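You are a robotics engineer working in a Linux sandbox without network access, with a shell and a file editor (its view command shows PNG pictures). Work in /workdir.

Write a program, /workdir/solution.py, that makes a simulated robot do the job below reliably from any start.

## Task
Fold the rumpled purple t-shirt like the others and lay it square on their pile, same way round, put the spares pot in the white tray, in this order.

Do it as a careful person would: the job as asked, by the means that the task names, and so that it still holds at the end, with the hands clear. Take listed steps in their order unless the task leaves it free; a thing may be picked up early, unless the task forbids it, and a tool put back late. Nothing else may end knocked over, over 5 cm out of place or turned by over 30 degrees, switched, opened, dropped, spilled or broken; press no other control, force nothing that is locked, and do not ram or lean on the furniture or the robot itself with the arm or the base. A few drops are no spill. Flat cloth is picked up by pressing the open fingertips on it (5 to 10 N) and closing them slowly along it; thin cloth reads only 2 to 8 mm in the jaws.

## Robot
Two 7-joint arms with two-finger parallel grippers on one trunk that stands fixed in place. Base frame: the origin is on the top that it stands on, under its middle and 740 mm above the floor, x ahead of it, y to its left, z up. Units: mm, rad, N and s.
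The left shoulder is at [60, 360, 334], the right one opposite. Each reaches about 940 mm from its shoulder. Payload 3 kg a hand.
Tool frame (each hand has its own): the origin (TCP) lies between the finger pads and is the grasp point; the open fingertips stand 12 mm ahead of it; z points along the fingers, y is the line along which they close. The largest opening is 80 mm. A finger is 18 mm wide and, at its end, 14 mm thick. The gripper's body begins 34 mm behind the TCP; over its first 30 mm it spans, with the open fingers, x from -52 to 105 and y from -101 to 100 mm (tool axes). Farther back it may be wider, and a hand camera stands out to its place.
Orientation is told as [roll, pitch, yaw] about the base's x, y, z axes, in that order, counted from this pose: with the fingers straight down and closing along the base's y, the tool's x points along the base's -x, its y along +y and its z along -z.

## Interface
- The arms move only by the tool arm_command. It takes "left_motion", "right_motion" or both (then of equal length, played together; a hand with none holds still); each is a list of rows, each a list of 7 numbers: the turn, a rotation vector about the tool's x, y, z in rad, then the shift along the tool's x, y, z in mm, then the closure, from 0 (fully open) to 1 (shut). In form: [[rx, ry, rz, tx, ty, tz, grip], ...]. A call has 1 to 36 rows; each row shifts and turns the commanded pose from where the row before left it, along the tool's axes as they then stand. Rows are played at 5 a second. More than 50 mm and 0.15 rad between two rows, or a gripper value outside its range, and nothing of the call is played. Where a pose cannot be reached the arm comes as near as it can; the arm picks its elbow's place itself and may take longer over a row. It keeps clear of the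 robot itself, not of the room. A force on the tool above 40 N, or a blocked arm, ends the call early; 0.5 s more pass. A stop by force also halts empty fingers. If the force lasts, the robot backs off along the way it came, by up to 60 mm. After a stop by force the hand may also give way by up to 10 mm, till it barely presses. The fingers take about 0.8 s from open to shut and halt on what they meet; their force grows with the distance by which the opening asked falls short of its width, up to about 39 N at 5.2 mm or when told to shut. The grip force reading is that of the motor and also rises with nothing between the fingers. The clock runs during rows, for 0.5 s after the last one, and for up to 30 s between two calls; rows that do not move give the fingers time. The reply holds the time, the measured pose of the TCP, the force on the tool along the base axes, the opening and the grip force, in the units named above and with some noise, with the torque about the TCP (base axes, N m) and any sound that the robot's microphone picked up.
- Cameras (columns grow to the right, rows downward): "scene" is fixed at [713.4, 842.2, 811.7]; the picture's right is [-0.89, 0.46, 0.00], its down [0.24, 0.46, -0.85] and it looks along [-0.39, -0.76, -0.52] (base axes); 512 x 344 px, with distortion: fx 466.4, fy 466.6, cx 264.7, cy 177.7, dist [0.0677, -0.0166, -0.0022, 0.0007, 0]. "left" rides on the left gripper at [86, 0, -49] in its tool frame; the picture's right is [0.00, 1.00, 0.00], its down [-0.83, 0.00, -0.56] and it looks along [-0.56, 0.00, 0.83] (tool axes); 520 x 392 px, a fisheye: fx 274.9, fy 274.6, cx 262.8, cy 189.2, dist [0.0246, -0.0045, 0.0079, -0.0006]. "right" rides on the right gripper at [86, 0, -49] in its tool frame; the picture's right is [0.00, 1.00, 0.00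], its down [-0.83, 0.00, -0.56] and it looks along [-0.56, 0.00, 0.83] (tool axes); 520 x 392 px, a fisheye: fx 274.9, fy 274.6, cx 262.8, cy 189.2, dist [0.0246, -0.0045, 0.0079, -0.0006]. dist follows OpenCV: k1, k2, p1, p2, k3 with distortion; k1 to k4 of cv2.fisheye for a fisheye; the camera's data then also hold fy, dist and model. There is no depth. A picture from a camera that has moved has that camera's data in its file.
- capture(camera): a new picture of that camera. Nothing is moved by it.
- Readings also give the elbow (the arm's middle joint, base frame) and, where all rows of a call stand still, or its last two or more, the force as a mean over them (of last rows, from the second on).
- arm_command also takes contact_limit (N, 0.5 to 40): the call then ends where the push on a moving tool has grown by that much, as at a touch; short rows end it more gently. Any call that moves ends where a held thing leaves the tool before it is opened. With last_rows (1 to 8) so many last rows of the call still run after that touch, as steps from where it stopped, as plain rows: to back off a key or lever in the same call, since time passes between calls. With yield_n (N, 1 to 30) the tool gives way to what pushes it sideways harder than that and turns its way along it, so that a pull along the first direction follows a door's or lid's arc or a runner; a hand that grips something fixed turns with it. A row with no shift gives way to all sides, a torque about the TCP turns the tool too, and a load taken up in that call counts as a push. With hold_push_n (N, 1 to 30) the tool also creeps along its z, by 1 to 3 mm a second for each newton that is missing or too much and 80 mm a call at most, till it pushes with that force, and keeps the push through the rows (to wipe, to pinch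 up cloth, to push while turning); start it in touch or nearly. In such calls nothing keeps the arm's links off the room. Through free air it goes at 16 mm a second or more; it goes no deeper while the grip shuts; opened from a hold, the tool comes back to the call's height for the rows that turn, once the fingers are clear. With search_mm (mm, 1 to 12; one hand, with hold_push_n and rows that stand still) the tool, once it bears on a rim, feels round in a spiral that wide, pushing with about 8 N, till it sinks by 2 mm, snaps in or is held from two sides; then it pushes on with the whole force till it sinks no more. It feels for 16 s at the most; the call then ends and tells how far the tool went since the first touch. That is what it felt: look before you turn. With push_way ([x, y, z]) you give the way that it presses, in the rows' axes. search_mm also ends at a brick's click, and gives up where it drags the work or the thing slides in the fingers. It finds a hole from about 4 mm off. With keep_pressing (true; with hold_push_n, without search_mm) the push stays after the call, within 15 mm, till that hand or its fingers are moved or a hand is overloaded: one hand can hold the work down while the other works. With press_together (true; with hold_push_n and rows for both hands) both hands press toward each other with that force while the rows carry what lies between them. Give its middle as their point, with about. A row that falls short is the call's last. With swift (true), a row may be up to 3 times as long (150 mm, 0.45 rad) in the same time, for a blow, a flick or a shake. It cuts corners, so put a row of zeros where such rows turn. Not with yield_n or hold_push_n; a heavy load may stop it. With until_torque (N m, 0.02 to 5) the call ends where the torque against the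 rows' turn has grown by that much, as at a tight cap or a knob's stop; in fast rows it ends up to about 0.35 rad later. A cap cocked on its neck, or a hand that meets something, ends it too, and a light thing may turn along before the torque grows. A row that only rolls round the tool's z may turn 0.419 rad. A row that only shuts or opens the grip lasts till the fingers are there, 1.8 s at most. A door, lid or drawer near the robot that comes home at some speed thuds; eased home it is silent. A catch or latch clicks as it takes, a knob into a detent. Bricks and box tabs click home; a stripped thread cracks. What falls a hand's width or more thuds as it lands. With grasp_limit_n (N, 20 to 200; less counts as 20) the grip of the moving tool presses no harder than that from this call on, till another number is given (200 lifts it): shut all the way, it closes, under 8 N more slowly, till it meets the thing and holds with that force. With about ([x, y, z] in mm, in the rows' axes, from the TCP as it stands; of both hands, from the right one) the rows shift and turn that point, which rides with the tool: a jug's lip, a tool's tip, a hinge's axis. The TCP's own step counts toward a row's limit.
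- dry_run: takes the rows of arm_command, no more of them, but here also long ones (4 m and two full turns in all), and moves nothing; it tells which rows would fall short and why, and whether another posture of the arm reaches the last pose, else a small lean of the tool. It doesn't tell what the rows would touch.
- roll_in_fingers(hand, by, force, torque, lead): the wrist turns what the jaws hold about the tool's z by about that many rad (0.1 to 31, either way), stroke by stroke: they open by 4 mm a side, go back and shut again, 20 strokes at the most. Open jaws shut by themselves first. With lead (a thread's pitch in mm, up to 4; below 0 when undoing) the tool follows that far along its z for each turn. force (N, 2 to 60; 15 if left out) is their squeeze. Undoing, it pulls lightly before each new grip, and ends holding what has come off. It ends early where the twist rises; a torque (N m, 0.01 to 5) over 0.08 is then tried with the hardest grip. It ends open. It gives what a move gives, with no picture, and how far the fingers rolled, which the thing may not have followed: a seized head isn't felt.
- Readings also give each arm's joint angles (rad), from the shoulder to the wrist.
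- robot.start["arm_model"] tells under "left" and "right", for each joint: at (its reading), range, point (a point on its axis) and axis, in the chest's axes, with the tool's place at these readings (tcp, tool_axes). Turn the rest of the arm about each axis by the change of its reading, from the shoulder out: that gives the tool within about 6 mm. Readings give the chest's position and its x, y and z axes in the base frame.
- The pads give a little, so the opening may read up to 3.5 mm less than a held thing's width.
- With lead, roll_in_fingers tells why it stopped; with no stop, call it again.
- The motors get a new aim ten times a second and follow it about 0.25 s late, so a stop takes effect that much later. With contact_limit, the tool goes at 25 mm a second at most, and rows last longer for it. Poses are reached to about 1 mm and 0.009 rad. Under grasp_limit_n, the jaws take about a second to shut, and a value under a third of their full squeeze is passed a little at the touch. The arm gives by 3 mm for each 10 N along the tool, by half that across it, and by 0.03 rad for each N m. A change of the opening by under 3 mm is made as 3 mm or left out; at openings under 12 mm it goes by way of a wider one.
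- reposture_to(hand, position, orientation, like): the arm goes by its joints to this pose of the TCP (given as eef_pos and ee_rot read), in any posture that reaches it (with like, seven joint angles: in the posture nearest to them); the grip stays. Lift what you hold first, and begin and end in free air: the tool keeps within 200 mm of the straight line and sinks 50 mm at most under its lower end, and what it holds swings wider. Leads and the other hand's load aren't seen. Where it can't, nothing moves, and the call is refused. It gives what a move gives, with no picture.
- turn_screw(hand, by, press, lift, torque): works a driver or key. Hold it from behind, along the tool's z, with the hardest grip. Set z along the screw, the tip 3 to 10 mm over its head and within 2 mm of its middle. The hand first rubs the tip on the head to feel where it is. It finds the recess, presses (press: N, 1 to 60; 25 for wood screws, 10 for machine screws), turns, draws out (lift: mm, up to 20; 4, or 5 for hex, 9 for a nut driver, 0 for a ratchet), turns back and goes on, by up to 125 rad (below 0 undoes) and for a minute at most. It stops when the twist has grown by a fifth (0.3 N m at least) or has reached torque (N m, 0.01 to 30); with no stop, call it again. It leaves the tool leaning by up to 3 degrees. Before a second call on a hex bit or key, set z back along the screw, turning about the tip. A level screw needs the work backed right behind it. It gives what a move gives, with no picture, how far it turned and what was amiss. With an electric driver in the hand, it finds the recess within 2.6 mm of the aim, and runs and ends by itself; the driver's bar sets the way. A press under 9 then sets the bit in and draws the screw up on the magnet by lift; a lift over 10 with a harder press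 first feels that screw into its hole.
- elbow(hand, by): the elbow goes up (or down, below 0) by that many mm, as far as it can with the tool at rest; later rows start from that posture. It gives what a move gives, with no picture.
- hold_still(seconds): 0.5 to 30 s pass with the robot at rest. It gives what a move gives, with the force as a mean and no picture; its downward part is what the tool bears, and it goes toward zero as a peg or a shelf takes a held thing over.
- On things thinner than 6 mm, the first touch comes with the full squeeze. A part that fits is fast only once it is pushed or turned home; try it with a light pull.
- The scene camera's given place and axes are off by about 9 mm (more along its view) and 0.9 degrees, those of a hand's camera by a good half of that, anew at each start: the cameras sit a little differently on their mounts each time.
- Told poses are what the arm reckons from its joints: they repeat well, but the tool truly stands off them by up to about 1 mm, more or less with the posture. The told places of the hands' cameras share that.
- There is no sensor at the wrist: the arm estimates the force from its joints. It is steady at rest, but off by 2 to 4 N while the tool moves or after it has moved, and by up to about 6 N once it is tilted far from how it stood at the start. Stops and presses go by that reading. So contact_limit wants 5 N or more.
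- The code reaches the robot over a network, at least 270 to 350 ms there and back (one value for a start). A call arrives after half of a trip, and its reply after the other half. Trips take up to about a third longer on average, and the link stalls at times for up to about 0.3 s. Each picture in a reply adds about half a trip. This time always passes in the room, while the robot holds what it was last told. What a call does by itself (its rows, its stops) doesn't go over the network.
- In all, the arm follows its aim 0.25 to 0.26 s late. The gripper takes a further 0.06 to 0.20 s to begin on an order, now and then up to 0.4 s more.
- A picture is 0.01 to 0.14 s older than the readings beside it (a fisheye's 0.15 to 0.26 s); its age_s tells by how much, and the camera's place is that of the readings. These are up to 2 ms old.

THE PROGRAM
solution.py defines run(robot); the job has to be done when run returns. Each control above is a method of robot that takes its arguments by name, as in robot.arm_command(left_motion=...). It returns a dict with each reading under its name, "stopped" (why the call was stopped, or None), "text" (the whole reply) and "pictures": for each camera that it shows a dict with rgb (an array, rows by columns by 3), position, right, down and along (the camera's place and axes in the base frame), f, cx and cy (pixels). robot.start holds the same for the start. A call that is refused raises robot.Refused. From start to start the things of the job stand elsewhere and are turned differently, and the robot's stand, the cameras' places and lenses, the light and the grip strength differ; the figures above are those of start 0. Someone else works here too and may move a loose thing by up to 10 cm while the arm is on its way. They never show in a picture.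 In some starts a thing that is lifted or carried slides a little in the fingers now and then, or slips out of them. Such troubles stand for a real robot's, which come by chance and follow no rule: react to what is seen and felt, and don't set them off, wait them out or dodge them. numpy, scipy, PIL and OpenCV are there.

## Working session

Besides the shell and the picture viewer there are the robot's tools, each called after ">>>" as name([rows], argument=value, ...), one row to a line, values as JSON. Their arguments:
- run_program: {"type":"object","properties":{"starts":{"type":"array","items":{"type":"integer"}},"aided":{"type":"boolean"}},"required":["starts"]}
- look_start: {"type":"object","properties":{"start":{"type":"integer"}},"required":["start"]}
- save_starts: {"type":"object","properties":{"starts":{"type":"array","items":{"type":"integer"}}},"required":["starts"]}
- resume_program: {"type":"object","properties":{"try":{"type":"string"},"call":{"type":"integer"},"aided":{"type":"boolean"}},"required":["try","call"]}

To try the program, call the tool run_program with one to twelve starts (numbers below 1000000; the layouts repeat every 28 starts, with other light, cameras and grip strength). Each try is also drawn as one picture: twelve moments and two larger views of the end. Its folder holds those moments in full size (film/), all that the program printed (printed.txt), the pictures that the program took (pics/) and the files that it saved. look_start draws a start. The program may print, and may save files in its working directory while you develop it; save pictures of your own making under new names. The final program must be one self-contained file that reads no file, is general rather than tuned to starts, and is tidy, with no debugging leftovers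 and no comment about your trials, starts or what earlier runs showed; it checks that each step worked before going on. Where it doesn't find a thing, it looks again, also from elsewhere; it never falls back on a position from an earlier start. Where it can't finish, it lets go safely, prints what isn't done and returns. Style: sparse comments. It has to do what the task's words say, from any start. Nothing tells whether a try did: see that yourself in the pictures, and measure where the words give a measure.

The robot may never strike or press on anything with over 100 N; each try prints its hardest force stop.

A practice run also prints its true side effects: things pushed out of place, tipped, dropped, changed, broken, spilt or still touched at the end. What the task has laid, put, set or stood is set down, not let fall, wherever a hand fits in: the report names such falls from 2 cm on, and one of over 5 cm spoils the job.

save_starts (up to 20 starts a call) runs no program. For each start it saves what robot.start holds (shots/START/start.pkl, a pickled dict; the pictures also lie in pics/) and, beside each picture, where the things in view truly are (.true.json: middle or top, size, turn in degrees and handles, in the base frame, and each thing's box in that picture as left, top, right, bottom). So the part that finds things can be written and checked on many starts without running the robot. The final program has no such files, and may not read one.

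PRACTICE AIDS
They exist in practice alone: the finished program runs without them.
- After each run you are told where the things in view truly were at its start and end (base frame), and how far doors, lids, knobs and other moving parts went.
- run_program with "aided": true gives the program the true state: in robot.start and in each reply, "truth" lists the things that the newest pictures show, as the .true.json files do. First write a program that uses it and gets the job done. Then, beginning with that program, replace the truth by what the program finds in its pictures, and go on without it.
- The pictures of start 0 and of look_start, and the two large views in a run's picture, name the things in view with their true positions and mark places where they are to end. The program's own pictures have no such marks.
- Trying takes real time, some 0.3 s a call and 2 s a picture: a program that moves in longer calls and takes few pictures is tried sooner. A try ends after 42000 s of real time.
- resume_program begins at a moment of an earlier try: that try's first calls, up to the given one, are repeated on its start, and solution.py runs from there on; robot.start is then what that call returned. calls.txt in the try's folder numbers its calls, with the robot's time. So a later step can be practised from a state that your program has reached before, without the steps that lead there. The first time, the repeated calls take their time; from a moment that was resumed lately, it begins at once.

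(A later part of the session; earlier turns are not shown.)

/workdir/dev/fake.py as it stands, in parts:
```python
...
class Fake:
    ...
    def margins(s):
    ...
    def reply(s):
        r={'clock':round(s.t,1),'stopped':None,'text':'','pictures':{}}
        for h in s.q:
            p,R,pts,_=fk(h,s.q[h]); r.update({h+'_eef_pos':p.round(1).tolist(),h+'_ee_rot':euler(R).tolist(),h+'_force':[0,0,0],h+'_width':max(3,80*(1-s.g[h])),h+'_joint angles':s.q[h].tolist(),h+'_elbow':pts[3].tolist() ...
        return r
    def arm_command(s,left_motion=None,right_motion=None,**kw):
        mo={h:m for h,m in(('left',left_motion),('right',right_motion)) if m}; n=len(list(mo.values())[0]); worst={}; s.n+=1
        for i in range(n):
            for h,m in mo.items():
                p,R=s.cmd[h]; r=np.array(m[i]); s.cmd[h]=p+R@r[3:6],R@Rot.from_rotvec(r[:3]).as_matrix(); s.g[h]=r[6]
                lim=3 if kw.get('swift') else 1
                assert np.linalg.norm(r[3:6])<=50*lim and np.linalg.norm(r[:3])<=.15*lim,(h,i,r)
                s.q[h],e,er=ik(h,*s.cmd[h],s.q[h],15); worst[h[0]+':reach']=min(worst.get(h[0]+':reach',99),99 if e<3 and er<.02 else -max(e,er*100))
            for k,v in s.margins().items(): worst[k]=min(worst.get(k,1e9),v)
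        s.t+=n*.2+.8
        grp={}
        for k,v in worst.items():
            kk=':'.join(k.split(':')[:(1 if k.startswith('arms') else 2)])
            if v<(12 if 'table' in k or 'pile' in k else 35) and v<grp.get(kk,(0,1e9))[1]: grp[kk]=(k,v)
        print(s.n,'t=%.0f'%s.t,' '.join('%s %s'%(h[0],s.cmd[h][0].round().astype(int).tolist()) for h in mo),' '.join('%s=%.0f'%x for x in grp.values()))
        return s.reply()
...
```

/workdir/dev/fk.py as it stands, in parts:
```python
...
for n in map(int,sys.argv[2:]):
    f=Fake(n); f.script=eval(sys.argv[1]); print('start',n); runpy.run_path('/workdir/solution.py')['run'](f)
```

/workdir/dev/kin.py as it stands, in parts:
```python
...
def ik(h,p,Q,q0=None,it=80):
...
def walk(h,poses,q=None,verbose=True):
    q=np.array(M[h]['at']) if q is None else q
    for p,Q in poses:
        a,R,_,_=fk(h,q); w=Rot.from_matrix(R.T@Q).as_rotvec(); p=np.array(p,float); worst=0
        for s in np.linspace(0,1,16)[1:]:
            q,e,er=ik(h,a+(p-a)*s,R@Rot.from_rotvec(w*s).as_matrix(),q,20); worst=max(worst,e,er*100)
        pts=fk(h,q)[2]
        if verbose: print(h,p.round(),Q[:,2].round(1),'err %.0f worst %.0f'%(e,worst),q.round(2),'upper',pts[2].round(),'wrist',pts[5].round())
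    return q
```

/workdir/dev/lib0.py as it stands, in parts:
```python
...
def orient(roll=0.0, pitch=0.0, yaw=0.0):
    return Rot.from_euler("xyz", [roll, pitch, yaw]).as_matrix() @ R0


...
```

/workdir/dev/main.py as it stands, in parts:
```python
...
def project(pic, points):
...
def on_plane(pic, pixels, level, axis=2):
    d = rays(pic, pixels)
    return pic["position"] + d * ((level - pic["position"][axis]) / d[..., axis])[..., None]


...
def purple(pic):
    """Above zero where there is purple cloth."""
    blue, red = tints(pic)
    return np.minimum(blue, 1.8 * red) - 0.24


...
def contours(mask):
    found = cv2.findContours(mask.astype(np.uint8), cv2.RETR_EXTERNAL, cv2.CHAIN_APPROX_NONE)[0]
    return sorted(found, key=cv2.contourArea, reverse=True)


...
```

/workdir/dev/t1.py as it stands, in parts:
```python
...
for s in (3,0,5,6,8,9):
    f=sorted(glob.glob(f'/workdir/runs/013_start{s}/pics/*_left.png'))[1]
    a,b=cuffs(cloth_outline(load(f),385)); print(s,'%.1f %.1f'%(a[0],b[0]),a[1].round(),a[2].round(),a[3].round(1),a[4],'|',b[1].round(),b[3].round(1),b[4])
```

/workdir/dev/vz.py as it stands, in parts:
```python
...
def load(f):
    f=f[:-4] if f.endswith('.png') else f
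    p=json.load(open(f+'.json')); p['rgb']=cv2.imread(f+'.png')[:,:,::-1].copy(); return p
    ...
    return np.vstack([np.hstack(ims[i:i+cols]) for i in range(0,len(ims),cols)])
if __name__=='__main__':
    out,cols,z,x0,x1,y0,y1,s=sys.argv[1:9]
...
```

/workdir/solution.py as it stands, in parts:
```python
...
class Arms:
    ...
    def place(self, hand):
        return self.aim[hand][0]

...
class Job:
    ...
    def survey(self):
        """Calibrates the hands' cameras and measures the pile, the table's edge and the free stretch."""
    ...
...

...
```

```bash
        tray, pot = find_tray(pics["right"][-1]), find_pot(pics["right"][-1])
        things = [tray.at(u, v)[1] for u in (-62, 62) for v in (-47, 47)] if tray else []
        things += [pot[1] + 19] if pot is not None and pot[0] > 150 else []
        self.end = self.side - np.clip((self.side - 465 - max(things, default=self.side)) / 2, 0, 15)
        log("survey edge", self.edge, "pile", self.pile.origin, self.pile.U, "side", self.side, "end", self.end, "pot", pot, "mount", {h: m.tolist() for h, m in arms.mount.items()})  #D

    def measure_pile(self, near):
        def find(pic):
            heart, pile = find_heart(pic), find_pile(pic)
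            log("   pile", heart, pile and (pile[0].origin.round(1), round(pile[1]), round(pile[2])))  #D
            if heart is not None and self.pile and norm(heart - self.heart) < 6:
                return self.pile, self.heart
            return pile and (pile[0], heart)
        spots = [[near[0] + x, near[1] + y, z] for x, y, z in ((50, 0, 400), (80, -40, 470), (20, 40, 470))]
        self.pile, self.heart = self.search("left", find, spots, "the pile")

    def hang(self):
        """Lifts the shirt by a sleeve, so that the opposite corner of the hem hangs lowest."""
        arms = self.arms

        def cuff(pic):
            return find_cuff(find_shirt(pic, self.side))
        arms.settle("right", self.at(89, -705, 280), tool(90, 20, 30), 0.0)
        spots = [self.at(-101, -260, 430), self.at(-81, -420, 380), self.at(-141, -160, 430)]
        corner, inward = self.search("left", cuff, spots, "a sleeve")[0]
        Q = pointing(-UP, np.array([*inward, 0]) * (1 if inward[1] > 0 else -1))
        arms.go({"left": ([*(corner + 14 * inward), 170], Q)})
        near = cuff(arms.look("left"))
        log("cuff", corner, inward, near and near[0][0])  #D
        if near is None or norm(near[0][0] - corner) > 30:
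            raise Missed("the sleeve is not where it was")
        spot = near[0][0] + 14 * near[0][1]
        arms.go({"left": ([*spot, 90],)})
        arms.pinch({"left": spot})
        top = np.array([self.edge - 81, max(self.end - 340, -100), 660])
        arms.go({"left": ([*spot, 150],)}, {"left": (top, tool(-90, 0, -30))})

    def take_hem(self):
        arms, top, lines = self.arms, self.arms.place("left"), []
        for azimuth, lean, away, z in ((55, 60, 180, 190), (0, 70, 130, 204)):
            place = [*(top[:2] + away * heading(azimuth - 90)), z]
            arms.go({"right": (place, turn(UP, azimuth) @ tool(90, 0, lean), 0.0)})
            lines.append(lowest_ray(arms.look("right")))
        corner, doubt = crossing(lines)
        log("lowest", corner, doubt)  #D
        if doubt > 12 or norm((corner - top)[:2]) > 110:
            raise Missed("the shirt's lowest corner was not found")
        if not 440 < top[2] - corner[2] < 560:
            raise Setback("the shirt does not hang by its diagonal")
        grip = corner + 16 * UP
        arms.go({"right": (grip - [0, 70, 0], tool(90, 0, 90))}, {"right": (grip,), "rows": 3},
                {"right": (None, None, SHUT)})
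        if not arms.holds("right"):
            arms.go({"right": (None, None, 0.0)}, {"right": (grip + [40, -150, 30], tool(90, 0, 70))})
            raise Missed("the hem was missed")

    def lay_diagonal(self):
        """Lays the shirt down between the hands, which leaves the other sleeve on the far side."""
        arms = self.arms
        half = norm(arms.place("left") - arms.place("right")) / 2 - 4
        start = (arms.place("left") + arms.place("right")) / 2
        slant = half * np.array([0, *heading(15)])
        ways = []
        for t in np.linspace(0, 1, 5)[1:]:
            middle = start + t * (self.at(-41, -445, 330) + slant - start)
            line = half * np.array([0, *heading(90 - 75 * t)])
            ways.append({"left": (middle + line, tool(-90, 30 * t, -30 * (1 - t))),
                         "right": (middle - line, tool(90, 30 * t, 90 * (1 - t)))})
        arms.go(*ways)
        arms.go({hand: (arms.place(hand) - 60 * UP,) for hand in HANDS},
                {hand: within_reach(hand, arms.place(hand) - [150, 0, 190], yaw, 30)
                 for hand, yaw in zip(HANDS, (-90, 90))},
                {"left": within_reach("left", self.at(-241, -225, 130), -90, 30),
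                 "right": within_reach("right", self.at(-251, -445, 80), 90, 25)}, step=40)
        arms.go({"left": (None, None, AJAR)}, {"left": (arms.place("left") + [60, 0, 100],)})

    def take_sleeve(self):
        arms = self.arms
        for spot in (self.at(-101, -255, 420), self.at(-60, -230, 330)):
            arms.go({"left": overhead(spot)})
            cuff = find_cuff(find_shirt(arms.look("left"), self.side))
            if cuff:
                break
        else:
            raise Setback("the second sleeve does not show")
        corner, inward = cuff[1]
        log("sleeve", corner, inward)  #D
        arms.go({"left": ([*(corner + 17 * inward), 100], tool(-90))})
        arms.pinch({"left": corner + 17 * inward})

    def spread(self):
        """Hangs the shirt by one side, draws it over the edge on to the table and folds that side in."""
        arms = self.arms

        def both(xl, zl, xr, zr, pitch_l=30, pitch_r=20):
            return {"left": within_reach("left", self.at(xl, -83, zl), -90, pitch_l),
                    "right": within_reach("right", self.at(xr, -405, zr), 90, pitch_r)}
        arms.go({"left": ([*arms.place("left")[:2], 120],)},
                both(-21, 560, -21, 453), both(89, 540, 99, 433), both(89, 227, 104, 120))
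        arms.go(both(-229, 227, -209, 120), both(-233, 135, -254, 32, 30, 15), step=35)
        arms.go(both(-181, 125, -233, 34, 25, 15), both(-122, 80, -217, 30, 25, 15),
                both(-80, 27, -209, 22, 15, 15), step=25)
        arms.go({hand: (None, None, 0.6) for hand in HANDS},
                {hand: (arms.place(hand) + [10, 0, 90],) for hand in HANDS},
                {"left": overhead(self.at(-111, -223, 430)), "right": (self.at(-21, -620, 250), tool(90, 10), AJAR)})

    def measure_shirt(self):
        """The frame of the spread shirt, from its neck, and the far corner of its hem."""
        outline = self.shirt_outline(-223, 4)
        hem = farthest(outline, heading(-50))
        neck = farthest(outline, heading(88))
        for _ in range(2):
            along = bearing(neck - hem) - bearing((SHIRT_LENGTH, SHIRT_HALF_WIDTH))
            far = farthest(outline, heading(along - 10))
            u, v = Frame(far, heading(along)).of(outline)
            neck = far + Frame((0, 0), heading(along)).at(-4, -52)
        shirt = Frame(neck, heading(bearing(neck - hem) - bearing((SHIRT_LENGTH, SHIRT_HALF_WIDTH))))
        u, v = shirt.of(outline)
        log("shirt neck", neck, "hem", hem, "diag", norm(neck - hem), "axis", bearing(shirt.U), "near v", [round(v[np.abs(u - k) < 10].min()) for k in range(-390, 0, 60) if (np.abs(u - k) < 10).any()])  #D
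        if abs(norm(neck - hem) - np.hypot(SHIRT_LENGTH, SHIRT_HALF_WIDTH)) > 35 or abs(v.min() + 92) > 35:
            raise Setback("the shirt did not spread out flat")
        return shirt, hem

    def fold_far_side(self):
        """Takes the sleeve that hangs over the table's edge and the hem's corner, and folds them in."""
        arms = self.arms
        shirt, hem = self.measure_shirt()
        flat, plane = shirt.at(*SLEEVE_TIP), self.edge + 8
        tip, way = np.array([plane, flat[1], self.edge + 3 - flat[0]]), unit([-0.6, -0.8, 0])
        corner = hem + 14 * shirt.U - 8 * shirt.V
        arms.go({"left": ([plane + 121, tip[1] + 85, 200], tool(40, 20), 0.0), "right": ([*corner, 90], tool(90))},
                {"left": ([plane + 121, tip[1] + 135, 0], pointing([-0.5, -0.7, -0.4]))},
                {"left": (tip + 14 * UP - 110 * way, pointing(way))})
        for _ in range(3):
            pic = arms.look("left")
            edges = [on_plane(pic, c[:, 0].astype(float), plane, 0) for c in contours(purple(pic) > 0)[:1]]
            edges = [p for edge in edges for p in edge if norm(p - tip) < 90]
            if not edges:
                raise Setback("the sleeve does not hang over the table's edge")
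            grip = min(edges, key=lambda p: p[2]) + 14 * UP
            log("tip", tip, grip)  #D
            arms.go({"left": (grip - 70 * way,)}, {"left": (grip + 3 * way,), "rows": 3}, {"left": (None, None, SHUT)})
            if arms.holds("left"):
                break
            arms.go({"left": (None, None, 0.0)}, {"left": (grip - 110 * way,)})
        else:
            raise Setback("the hanging sleeve was missed")
        for inset in (0, 5, 10):
            try:
                arms.pinch({"right": corner + inset * (shirt.U - shirt.V)})
                break
            except Missed:
                continue
        else:
            raise Setback("the hem's corner was missed")

        def arc(angle, aside, higher=0):
            down, out = (-grip[2] - 12) * heading(angle)
            return np.array([self.edge + 3 + out, grip[1] + aside, higher - down])
        u = shirt.of(np.array([self.edge + 4 - grip[2], grip[1]]))[0] - 1
        last = [-0.31, -0.85, -0.42]

        def hem_at(p, z, pitch=0):
            return within_reach("right", np.array([*p, z]), 90, pitch)
        arms.go({"left": (arc(40, 0), pointing(way, spin=25))},
                {"left": (arc(85, 0), pointing([-0.5, -0.85, -0.1], spin=65))},
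                {"left": (arc(130, 3), pointing([-0.3, -0.9, -0.3], spin=110)), "right": hem_at(corner - 3 * shirt.V, 24)},
                {"left": (arc(170, 14, 10), pointing(last, spin=155)), "right": hem_at(corner - 15 * shirt.V, 34)},
                {"left": (shirt.at(u, 98, 122), pointing(last, spin=180)), "right": hem_at(shirt.at(-395, 102), 40)},
                {"left": (shirt.at(u, 42, 110), pointing(last, spin=198)), "right": hem_at(shirt.at(-395, 87), 37, -5)},
                {"left": (shirt.at(u, -14, 80), pointing(last, spin=215)), "right": hem_at(shirt.at(-395, 72), 28, -10)},
                step=35)
        arms.go({"left": (None, None, 0.5), "right": (None, None, AJAR)},
                {"left": (arms.place("left") - 50 * unit(last),), "right": (arms.place("right") + [-8, 0, 70],)},
                {"left": (self.at(-31, -88, 220), pointing(last, spin=170), AJAR),
                 "right": (self.at(-51, -568, 200), tool(40, 10))})

    def fold_in_half(self):
        """Takes the hem with both hands and lays it on the shoulders."""
        arms = self.arms
        outline = self.shirt_outline(-223, 8)
        strip = Frame((0, 0), heading(90))
        for _ in range(3):
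            u, v = strip.of(outline)
            bands = [(u > u.min() + 30) & (u < u.min() + 90), (u > u.max() - 120) & (u < u.max() - 60)]
            low, high = (strip.at(u[band].mean(), (v[band].min() + v[band].max()) / 2) for band in bands)
            strip = Frame(low, high - low)
        u, v = strip.of(outline)
        hem, top = u[np.abs(v) < 10].min(), u.max()
        log("strip", strip.origin, bearing(strip.U), "hem", hem, u.min(), "top", top, "sides", [(round(v[np.abs(u - k) < 10].min()), round(v[np.abs(u - k) < 10].max())) for k in np.arange(hem + 20, top - 20, 60)])  #D
        if abs(top - hem - SHIRT_LENGTH) > 45 or not 140 < np.ptp(v) < 235:
            raise Setback("the shirt's sides are not folded in")
        self.axis = strip.U
        far, near = sorted(HANDS, key=lambda hand: norm(SHOULDER[hand][:2] - strip.at(top / 2, 0)))
        across = {near: v[bands[0]].min() + 22, far: v[bands[0]].max() - 22}
        posture = {near: leaning(-strip.V, 10), far: leaning(strip.V, 28)}

        def both(along, z, closure=None):
            return {hand: (strip.at(along, across[hand], z), posture[hand], closure) for hand in HANDS}
        arms.settle(far, strip.at(hem, across[far] + 130, 170), posture[far], swing=0.8 * (far == "right"))
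        arms.go({near: (strip.at(hem, across[near], 130), posture[near])})
        arms.go(both(hem, 70, 0.55))
        try:
            arms.pinch({hand: strip.at(hem, across[hand]) for hand in HANDS}, 14.5)
            arms.go(both(hem + 25, 55), both(hem + 90, 110), both(hem + 190, 135), both(top - 115, 100), both(top - 56, 48))
            arms.go({hand: (None, None, 0.3) for hand in HANDS}, both(top - 42, 120))
        except Missed:
            arms.go({far: (arms.place(far) + [110, 0, 80],)}, {"right": (self.at(-21, -568, 220),)})
            raise
        arms.go({far: (arms.place(far) + [110, 0, 80],)}, {"right": (self.at(-21, -480, 220),)})

    def lay_on_pile(self):
        """Lifts the packet by its folded edge and lays it down the other way up, collar first."""
        arms = self.arms
        arms.settle("right", self.at(50, -400, 170), leaning(Frame((0, 0), self.axis).V, 35), 0.3)
        self.measure_pile(self.heart)
        outline = self.shirt_outline(-160, 12)
        packet = Frame(outline.mean(0), self.axis)
        u, v = packet.of(outline)
        sides = v[u < u.min() + 50]
        middle, spread = (sides.min() + sides.max()) / 2, np.ptp(sides) / 2 - 20
        fold = max(u[np.abs(v - middle - k * spread) < 10].min() for k in (-1, 1))
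        length = u.max() - fold
        log("packet", packet.origin, "fold", fold, u.min(), "length", length, "sides", [(round(v[np.abs(u - k) < 10].min()), round(v[np.abs(u - k) < 10].max())) for k in np.arange(fold + 20, u.max() - 10, 35)])  #D
        if not 190 < length < 265 or not 140 < np.ptp(v) < 235:
            raise Setback("the shirt did not fold in half")

        def pair(centre, z, along, lean_l, lean_r, pitch=0, closure=None):
            f = Frame(centre, along)
            P = turn(np.cross(UP, [*f.U, 0]), pitch)
            return {"left": (f.at(0, -spread, z), P @ leaning(-f.V, lean_l), closure),
                    "right": (f.at(0, spread, z), P @ leaning(f.V, lean_r), closure)}
        grip = packet.at(fold + 9, middle)
        over = pair(grip, 90, packet.U, -7, 35, 0, 0.3)
        arms.go({"left": over["left"]})
        arms.go(over)
        try:
            arms.pinch({hand: over[hand][0] for hand in HANDS}, 14.5)
        except Missed:
            arms.go({"right": (self.at(50, -400, 170),)})
            raise
        pile, level = self.pile, PILE_TOP + length
        arms.go(pair(grip + 8 * packet.U, 50, packet.U, -7, 35),
                pair(grip + 50 * packet.U + [20, 0], 150, heading(75), -7, 35),
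                pair(pile.at(122, 265), level + 6, heading(55), -3, 35, 5),
                pair(pile.at(122, 225), level + 41, heading(15), 0, 38, 20))

        def laying(share, height, lean, pitch, closure=None):
            return pair(pile.at((share - 0.5) * length, 0), PILE_TOP + height * length, pile.U, 0, lean, pitch, closure)
        arms.go(pair(pile.at(52, 85), level + 41, pile.U, 0, 40, 35), laying(0.38, 1.14, 40, 50), laying(0.043, 1.03, 38, 60))
        arms.go(laying(0.043, 0.92, 38, 60), laying(0.215, 0.81, 38, 55), laying(0.536, 0.53, 40, 45),
                laying(0.773, 0.3, 40, 38), laying(0.9, 0.135, 40, 35))
        arms.go({hand: (None, None, 0.55) for hand in HANDS}, laying(1.06, 0.33, 45, 35),
                {"right": (pile.at(152, 285, 220),), "left": (pile.at(162, -35, 220), tool(-70, 35))})

    def check_pile(self):
        self.arms.settle("right", *overhead(self.at(-111, -640, 420)))
        spots = [self.pile.at(u, v, z) for u, v, z in ((65, 0, 410), (100, 40, 470))]
        pile, length, width = self.search("left", lambda pic: find_pile(pic, PILE_TOP + 18), spots, "the finished pile")
        log("final", pile.origin, pile.U, float(length), float(width), "from", self.pile.origin)  #D
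        return norm(pile.origin - self.pile.origin) < 15 and pile.U @ self.pile.U > 0.98

    def fold_shirt(self):
        for step in (self.hang, self.take_hem, self.lay_diagonal, self.take_sleeve, self.spread,
                     self.fold_far_side, self.fold_in_half, self.lay_on_pile):
            for tries_left in (2, 1, 0):
                try:
                    log("STEP", step.__name__)  #D
                    step()
                    break
                except Missed as miss:
                    log("MISSED", miss)  #D
                    if not tries_left:
                        raise


def run(robot):
    job = Job(robot)
    try:
        job.survey()
        job.fold_shirt()
        job.check_pile()
    except Exception:  #D
        import traceback  #D
        log(traceback.format_exc()[-900:])  #D
E
cat > build.sh <<'E'
#!/bin/bash
# build.sh [tail.py] : development build; build.sh final : without the #D lines
cd /workdir/dev
if [ "$1" = final ]; then grep -v '#D$' main.py > ../solution.py; else cat main.py $1 > ../solution.py; fi
python3 -m py_compile ../solution.py && rm -rf ../__pycache__; wc -l ../solution.py
E
chmod +x build.sh; ./build.sh
python3 - <<'E'
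import pickle
for n in range(28):
    s=pickle.load(open(f'/workdir/shots/{n}/start.pkl','rb')); print(n,[round(x) for x in s['left_eef_pos']+s['right_eef_pos']],end=' | ')
p=s['pictures']['left']; print({k:(type(v).__name__,v if k!='rgb' else v.dtype) for k,v in p.items()})
E
```

```text
800 ../solution.py
0 [485, -5, 346, 489, -425, 354] | 1 [557, 54, 270, 479, -344, 260] | 2 [632, 154, 270, 490, -358, 270] | 3 [556, -69, 289, 341, -346, 353] | 4 [556, -59, 337, 66, -668, 353] | 5 [607, 101, 302, 448, -337, 320] | 6 [626, 44, 329, 430, -298, 338] | 7 [596, -50, 298, 66, -668, 317] | 8 [672, 82, 271, 428, -326, 269] | 9 [620, 4, 319, 428, -433, 362] | 10 [629, 146, 332, 526, -399, 332] | 11 [656, 121, 358, 420, -394, 362] | 12 [518, 13, 280, 443, -342, 324] | 13 [665, 47, 304, 491, -413, 273] | 14 [556, -68, 275, 66, -668, 321] | 15 [610, 90, 331, 491, -365, 256] | 16 [552, 109, 317, 521, -395, 346] | 17 [657, 182, 278, 438, -348, 340] | 18 [645, 83, 253, 525, -382, 256] | 19 [617, -18, 350, 67, -668, 363] | 20 [595, 37, 343, 477, -367, 361] | 21 [656, 208, 307, 571, -336, 263] | 22 [513, -25, 263, 67, -667, 322] | 23 [521, 125, 336, 463, -315, 294] | 24 [600, -10, 320, 403, -466, 311] | 25 [595, 92, 335, 466, -354, 344] | 26 [558, 46, 349, 475, -325, 345] | 27 [523, -7, 285, 447, -370, 349] | {'position': ('ndarray', array([436.3,  -7.2, 334. ])), 'right': ('ndarray', array([8.e-04, 1.e+00, 5.e-04])), 'down': ('ndarray', array([ 0.8262, -0.0009,  0.5635])), 'along': ('ndarray', array([ 5.635e-01, -1.000e-04, -8.262e-01])), 'f': ('float', 274.9), 'cx': ('float', 262.8), 'cy': ('float', 189.2), 'fy': ('float', 274.6), 'dist': ('ndarray', array([ 0.0246, -0.0045,  0.0079, -0.0006])), 'model': ('str', 'fisheye'), 'age_s': ('float', 0.231), 'rgb': ('ndarray', dtype('uint8'))}
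```

```bash
cd /workdir; for r in 018_start3 020_start3; do echo $r; for f in runs/$r/pics/*_left.json; do python3 -c "
import json,sys;p=json.load(open('$f'));print('$f'[-13:],[round(x) for x in p['position']],[round(x,1) for x in p['along']])"; done; done
cd dev; cat > fk2.py <<'E'
"""Runs solution.py on the kinematic stand-in, feeding it saved pictures."""
import sys,os,types,warnings,inspect,glob; warnings.simplefilter('ignore')
from fake import *
from vz import load
os.chdir('/tmp')
def reposture_to(s,hand,position,orientation,like):
    p,Q=np.array(position),orient(*orientation); rg=np.array(kin.M[hand]['range'])
    q,e,er=ik(hand,p,Q,np.clip(like,rg[:,0]+.05,rg[:,1]-.05),200); q0=s.q[hand]; s.n+=1; w=1e9
    for t in np.linspace(0,1,12):
        s.q[hand]=q0+(q-q0)*t; w=min(w,min(v for k,v in s.margins().items() if k.startswith('arms')))
    s.cmd[hand]=p,Q; s.t+=3
    print(s.n,'settle',hand[0],p.round().astype(int).tolist(),'q',q.round(1),'err %.0f'%e if e>2 else '','way arms=%.0f'%w if w<45 else '',' '.join('%s=%.0f'%(k,v) for k,v in s.margins().items() if v<(12 if 'table' in k or 'pile' in k else 40)))
    return s.reply()
Fake.reposture_to=reposture_to
def pic(f,dy=0):
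    p=load('/workdir/runs/'+f)
    for k in ('position','right','down','along','dist'): p[k]=np.array(p[k],float)
    p['position'][1]+=dy; return p
def main(n,tail=None):
    M=types.ModuleType('m'); exec(open('/workdir/solution.py').read(),M.__dict__)
    f=Fake(n); dy=-300*f.B; V={h:sorted(glob.glob(f'/workdir/runs/021_start{n}/pics/*_{h}.png'))[1:] for h in ('left','right')}
    M.log=lambda *a: print('      ',*[np.round(x,1) if isinstance(x,(np.ndarray,float)) else x for x in a]) if not str(a[0]).startswith(('  l ','  r ','   ')) else None
    M.calibrate=lambda pics: np.zeros(6)
    M.lowest_ray=lambda p: None
    M.crossing=lambda l: (job.arms.place('left')+[17,-29,-508],1)
    def look(s,hand):
        st=[x.function for x in inspect.stack()]; sh=(job.end-388 if job.end else 0)
        if 'check_pile' in st: return pic(sorted(glob.glob('/workdir/runs/020_start3/pics/*_left.png'))[-1][14:],dy)
        if 'measure_pile' in st: return pic(sorted(glob.glob('/workdir/runs/020_start3/pics/*_left.png'))[-1][14:],dy)
        if 'survey' in st: return pic(V[hand][0][14:])
        if 'hang' in st: return pic(V['right' if f.B else 'left'][0][14:])
        if 'take_sleeve' in st: return pic('013_start3/pics/015_left',sh+43)
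        if 'measure_shirt' in st: return pic('013_start3/pics/026_left',sh)
        if 'fold_far_side' in st: return pic('014_start3/pics/030_left',sh)
        if 'fold_in_half' in st: return pic(STRIP,sh)
        if 'lay_on_pile' in st: return pic(PACKET,sh)
        return pic(V[hand][0][14:])
    M.Arms.look=look
    fs=M.find_shirt; M.find_shirt=lambda p,y,z=4: fs(p,min(y,job.end),z)
    job=M.Job(f); print('start',n)
    (tail or (lambda j:(j.survey(),j.fold_shirt(),j.check_pile())))(job)
L=sorted(glob.glob('/workdir/runs/018_start3/pics/*_left.png'))
STRIP=[x for x in L if abs(load(x)['position'][1]-165)<5 and load(x)['position'][2]>400][-1][14:]
PACKET=[x for x in L if abs(load(x)['position'][1]-230)<5 and load(x)['position'][2]>390][-1][14:]
if __name__=='__main__':
    for n in map(int,sys.argv[1:]): main(n)
E
sed -i "s/if v<(12 if 'table' in k or 'pile' in k else 35)/if v<(8 if 'table' in k or 'pile' in k else 45 if 'arms' in k else 25)/" fake.py
python3 fk2.py 0
```

```text
018_start3
028_left.json [362, 164, 430] [0.0, -0.0, -1.0]
036_left.json [420, 335, 38] [-0.6, -0.8, 0.1]
040_left.json [360, 164, 430] [0.0, -0.0, -1.0]
047_left.json [492, 129, 131] [-0.9, 0.1, -0.4]
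054_left.json [360, 229, 400] [0.0, 0.0, -1.0]
067_left.json [350, 485, 400] [0.0, -0.0, -1.0]
020_start3
055_left.json [360, 229, 399] [0.0, 0.0, -1.0]
066_left.json [217, 641, 304] [-0.7, -0.6, -0.4]
070_left.json [403, 641, 112] [-0.5, -0.6, -0.7]
076_left.json [350, 484, 400] [0.0, 0.0, -1.0]
start 0
1 t=2 l [404, 200, 377] r [404, -300, 387] r:side=18
2 t=8 l [400, 339, 300] r [400, -256, 300] 
3 t=11 l [440, 469, 300] r [440, -296, 300] 
4 t=14 l [384, 489, 311] r [404, -251, 331] 
5 settle l [384, 489, 311] q [-0.3 -0.2  0.   2.3 -0.2  1.6 -0.2]   
       survey edge 471.0 pile [277.3 489.3] [-1.  0.] side 392.3 end 377.3 pot [  39.  -146.5] mount {'left': [0.0, 0.0, 0.0, 0.0, 0.0, 0.0], 'right': [0.0, 0.0, 0.0, 0.0, 0.0, 0.0]}
       STEP hang
6 settle r [560, -328, 280] q [-0.1  0.2  0.   2.   0.4  1.4 -1.9]   
7 t=21 r [560, -328, 280] 
8 settle l [414, 117, 341] q [ 0.5 -0.  -0.   2.1  0.3  1.7  0.4]   
9 t=28 l [256, -9, 170] 
       cuff [254.9 -23.1] [0.1 1. ] [254.9 -23.1]
10 t=29 l [256, -9, 90] 
11 t=31 l [256, -9, 12] 
12 t=35 l [390, 37, 660] 
       STEP take_hem
13 t=37 r [537, -66, 190] 
14 t=40 r [390, -93, 204] 
       lowest [407.    8.3 152. ] 1
15 t=42 r [407, 8, 168] 
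       STEP lay_diagonal
16 t=46 l [430, 401, 456] r [430, -68, 330] 
17 t=50 l [230, 152, 130] r [220, -68, 80] l:back=13 l:j4=20
18 t=51 l [290, 152, 230] 
       STEP take_sleeve
19 t=55 l [414, 122, 331] 
       sleeve [428.6 145.3] [-1.   0.2]
20 t=58 l [412, 149, 100] 
21 t=61 l [412, 149, 12] 
       STEP spread
22 t=66 l [560, 294, 227] r [575, -28, 120] 
23 t=70 l [238, 294, 135] r [217, -28, 32] l:j4=7
24 t=72 l [391, 294, 27] r [262, -28, 22] l:j4=12
25 t=76 l [404, 154, 341] r [450, -243, 250] 
       STEP fold_far_side
26 settle l [404, 154, 341] q [ 0.4 -0.1 -0.   2.1  0.2  1.7  0.4]   
       shirt neck [367.1 358.5] hem [430. -78.] diag 441.0 axis 79.4 near v [-85, -86, -83, -80, -81, -91, -90]
27 t=84 l [545, 324, -100] r [425, -63, 90] 
       tip [ 479.   235.7 -114.3] [ 479.   205.6 -114.5]
28 t=86 l [477, 203, -114] l:table:h4=-27
29 t=88 r [425, -63, 12] l:table:h4=-27
30 t=96 l [333, 253, 80] r [365, -43, 28] l:table:h4=-26
31 t=99 l [440, 289, 220] r [420, -191, 200] 
       STEP fold_in_half
32 settle l [404, 154, 341] q [ 0.4 -0.1 -0.   2.1  0.2  1.7  0.4]   
       strip [312.7  -3.2] 80.7 hem -44.6 -59.9 top 368.4 sides [(-83, 85), (-86, 86), (-86, 87), (-85, 92), (-87, 93), (-97, 96), (-95, 94)]
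33 settle l [497, -79, 170] q [ 0.7  0.6  0.   1.5  0.2  1.4 -2.7]  way arms=18 arms:h3-box=39 arms:h4-J=33 arms:h4-h1=37 arms:h4-box=18
34 t=107 r [242, -37, 130] arms:h4-box=35
35 t=109 l [369, -58, 70] r [242, -37, 70] r:j7=4
36 t=111 l [369, -58, 14] r [242, -37, 14] l:table:cam=-1 r:j7=4
37 t=114 l [426, 295, 48] r [300, 315, 48] r:j7=21
38 t=116 l [429, 309, 120] r [302, 329, 120] 
39 t=120 l [539, 309, 200] r [450, -103, 220] 
       STEP lay_on_pile
40 settle r [521, -23, 170] q [ 0.5  0.5  0.   1.7  0.4  1.4 -2.6]   
41 settle l [354, 495, 311] q [-0.3 -0.3  0.   2.4 -0.2  1.6 -0.3]   
42 t=127 l [354, 495, 311] 
43 settle l [404, 217, 341] q [ 0.3 -0.2 -0.   2.2  0.2  1.7  0.3]   
       packet [353.6 235.2] fold -105.0 -109.6 length 228.4 sides [(-91, 89), (-92, 90), (-94, 92), (-100, 93), (-103, 94), (-96, 92)]
44 t=132 l [268, 152, 90] l:j4=12
45 t=134 l [268, 152, 90] r [407, 129, 90] l:j4=12
46 t=136 l [268, 152, 15] r [407, 129, 14] l:j4=14
47 t=142 l [143, 785, 310] r [179, 649, 310] l:reach=-34 r:reach=-238 l:back=-46 l:post:F=-69 arms:U-Fm=-107 l:j1=6 l:j2=22 l:j4=5
48 t=148 l [380, 416, 276] r [397, 665, 278] l:reach=-87 r:reach=-462 l:back=-17 l:post:U=-29 arms:W2-W=-68 l:j2=14 l:j4=10 r:post:F=-2
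49 t=152 l [190, 423, 68] r [386, 831, 33] l:reach=-41 r:reach=-614 l:back=-70 arms:cam-J=-44 l:own:J2=-36 l:j4=4 l:j5=12 r:post:F=-63 r:j2=21
50 t=159 l [125, 440, 236] r [359, 1311, -4] l:reach=-150 r:reach=-987 l:back=-75 arms:h3-J2=-60 l:own:cam=-69 l:j4=4 l:j5=13 l:j6=6 r:post:F=-69 r:table:h0=8 r:pile:cam=-18 r:j2=19
51 settle r [404, -263, 331] q [ 0.2 -0.2 -0.   2.3  0.1  1.7  0.2]  way arms=-65 l:own:J=-35 l:own:J2=-10 l:own:fl=-16 l:own:h0=-46 l:own:h1=-45 l:own:h2=-26 l:own:h3=0 l:own:h4=34 l:own:box=6 l:own:cam=-25 l:j4=4 l:j5=13 l:j6=6
52 t=163 r [404, -263, 331] l:own:h0=-46 l:j4=4 l:j5=13 l:j6=6
53 settle l [256, 491, 321] q [-0.4 -0.6  0.   2.7 -0.2  1.7 -0.4]   l:back=30
54 t=167 l [256, 491, 321] 
       final [280. 490.] [-1. -0.] 236.0 202.0 from [277.3 489.3]
```

```bash
cd /workdir; cut -c1-170 runs/014_start3/log.txt | head -14; cut -c1-150 runs/018_start3/log.txt | head -12; cd dev; python3 - <<'E'
from fk2 import *
exec(open('/workdir/dev/main.py').read())
p=pic('014_start3/pics/030_left'); print(p['position'],p['along'])
c=contours(purple(p)>0)[0][:,0].astype(float)
for pl in (474,479,484,490):
    e=on_plane(p,c,pl,0); e=e[norm(e-[479,241,-120],axis=1)<90]; print(pl,e[e[:,2].argmin()].round())
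print(project(p,[479,241,-120]))
im=cv2.resize(p['rgb'][:,:,::-1],None,fx=2,fy=2)
for P,col in (([479,241,-120],(0,255,0)),):
    cv2.circle(im,tuple((2*project(p,P)).astype(int)),4,col,-1)
for y in range(-500,400,10):
    for x,z,col in ((471,0,(0,0,255)),(471,-30,(0,255,255)),(421,-100,(255,0,0))):
        cv2.circle(im,tuple((2*project(p,[x,y,z])).astype(int)),2,col,-1)
cv2.imwrite('/tmp/a.png',im)
E
```

```text
  capture left real=1.0
       [[425.0, -66.0, 12.0], [260.0, -38.0, 16.0], [388.0, 293.0, 13.0], [479.0, 241.0, -120.0]] neck [364.0, 363.0, 2.0] open 0.64 top 33.0
  left n=19 t=72.3 real=3.1 pos=[547.2, 328.1, -105.9] rot=[-1.843, 1.565, -0.918] F=[2.3, -2.1, 0.8] w=80.2 q=[-0.3, 1.6, 0.1, 0.9, 0.7, 2.0, 0.4] el=[359.0, 450.0, 238.
  right n=19 t=72.3 real=3.1 pos=[421.7, -51.3, 89.2] rot=[-0.007, 0.002, 1.562] F=[-1.0, -1.0, -0.9] w=47.5 q=[0.4, 0.3, 0.3, 2.5, -0.2, 0.4, -0.7] el=[203.0, -279.0, 61
  capture left real=0.7
       [[425.0, -66.0, 12.0], [260.0, -38.0, 16.0], [388.0, 293.0, 13.0], [479.0, 241.0, -120.0]] neck [364.0, 363.0, 2.0] open 0.64 top 33.0
  left n=5 t=74.7 real=1.3 pos=[478.6, 238.2, -106.0] rot=[-1.641, 1.566, -0.713] F=[2.4, 1.3, 0.3] w=80.2 q=[-0.2, 1.4, 0.1, 1.4, 0.7, 1.7, 0.3] el=[380.0, 422.0, 315.0]
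  capture left real=0.7
       [[425.0, -66.0, 12.0], [260.0, -38.0, 16.0], [388.0, 293.0, 13.0], [479.0, 241.0, -120.0]] neck [364.0, 363.0, 2.0] open 0.64 top 33.0
  left n=1 t=76.9 real=7.9 pos=[478.3, 238.3, -106.3] rot=[-1.637, 1.566, -0.712] F=[2.5, 1.4, 0.3] w=2.7 q=[-0.2, 1.4, 0.1, 1.4, 0.7, 1.7, 0.3] el=[380.0, 422.0, 314.0] 
  right n=9 t=85.0 real=62.7 pos=[422.3, -50.2, 14.9] rot=[0.002, 0.001, 1.567] F=[-3.3, -0.3, 7.7] w=3.4 q=[0.4, 0.5, 0.2, 2.4, -0.4, 0.3, -0.6] el=[253.0, -250.0, 573.0
  left n=25 t=91.0 real=54.2 pos=[501.4, 256.0, 124.0] rot=[-0.436, -0.871, -1.576] F=[2.5, -0.5, -0.7] w=2.7 q=[-0.6, 0.5, 0.6, 2.2, 0.5, 1.2, -2.2] el=[254.0, 446.0, 58
  right n=25 t=91.0 real=54.2 pos=[406.7, -48.7, 41.2] rot=[0.0, 0.003, 1.567] F=[0.3, -0.7, 0.1] w=3.4 q=[0.4, 0.4, 0.2, 2.5, -0.3, 0.3, -0.6] el=[232.0, -260.0, 593.0] 
  capture scene real=4.2
  capture left real=0.9
       [[425.0, -66.0, 12.0], [260.0, -38.0, 16.0], [388.0, 293.0, 13.0], [479.0, 241.0, -120.0]] neck [364.0, 363.0, 2.0] open 0.64 top 33.0
  left n=19 t=72.3 real=3.7 pos=[546.9, 328.4, -106.1] rot=[-1.56, 1.567, -0.635] F=[1.9, -2.4, 1.3] w=80.2 q=[-0.3, 1.6, 0.1, 0.9, 0.7, 2.0, 0.4] el=
  right n=19 t=72.3 real=3.7 pos=[421.1, -51.3, 89.7] rot=[-0.007, 0.002, 1.568] F=[-0.3, 0.2, 0.6] w=47.5 q=[0.4, 0.3, 0.3, 2.5, -0.2, 0.4, -0.7] el=
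  left n=6 t=75.7 real=10.2 pos=[479.0, 238.1, -106.2] rot=[-1.182, 1.567, -0.257] F=[2.6, -0.7, -0.4] w=2.7 q=[-0.2, 1.4, 0.1, 1.4, 0.7, 1.7, 0.3] el
  right n=9 t=79.4 real=28.9 pos=[421.9, -50.5, 14.8] rot=[-0.007, -0.004, 1.564] F=[-0.2, 0.0, 7.8] w=2.7 q=[0.4, 0.5, 0.2, 2.4, -0.4, 0.2, -0.6] el=
  left n=34 t=87.0 real=72.1 pos=[348.4, 283.4, 81.1] rot=[0.895, -0.838, -2.957] F=[2.3, -0.9, -0.7] w=2.7 q=[-1.0, 0.4, 0.7, 2.7, 0.7, 1.0, -3.4] el
  right n=34 t=87.0 real=72.1 pos=[357.2, -39.3, 27.0] rot=[-0.175, 0.002, 1.567] F=[0.3, -1.1, -0.3] w=2.7 q=[1.0, 0.4, -0.2, 2.6, -0.7, 0.1, -0.1] e
  capture left real=4.3
       [[357.0, -53.0, 26.0], [276.0, -45.0, 18.0], [388.0, 292.0, 13.0], [342.0, 286.0, 92.0]] neck [364.0, 363.0, 2.0] open 0.5 top 92.0
  left n=11 t=91.0 real=16.6 pos=[440.6, 299.4, 219.5] rot=[-0.354, -1.103, -1.531] F=[2.1, -0.2, -1.2] w=46.4 q=[-0.9, 0.1, 0.7, 2.4, 0.8, 1.5, -2.4]
  right n=11 t=91.0 real=16.6 pos=[400.9, -179.6, 199.9] rot=[0.115, 0.129, 0.7] F=[-0.7, -0.6, -1.3] w=48.3 q=[0.6, -0.2, -0.1, 2.6, 0.1, 0.8, -0.3] 
[576.4 366.6 -19.9] [-0.4948 -0.6617 -0.5632]
474 [ 474.  209. -134.]
479 [ 479.  216. -128.]
484 [ 484.  224. -123.]
490 [ 490.  233. -116.]
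[266.82244266 179.25939588]
```

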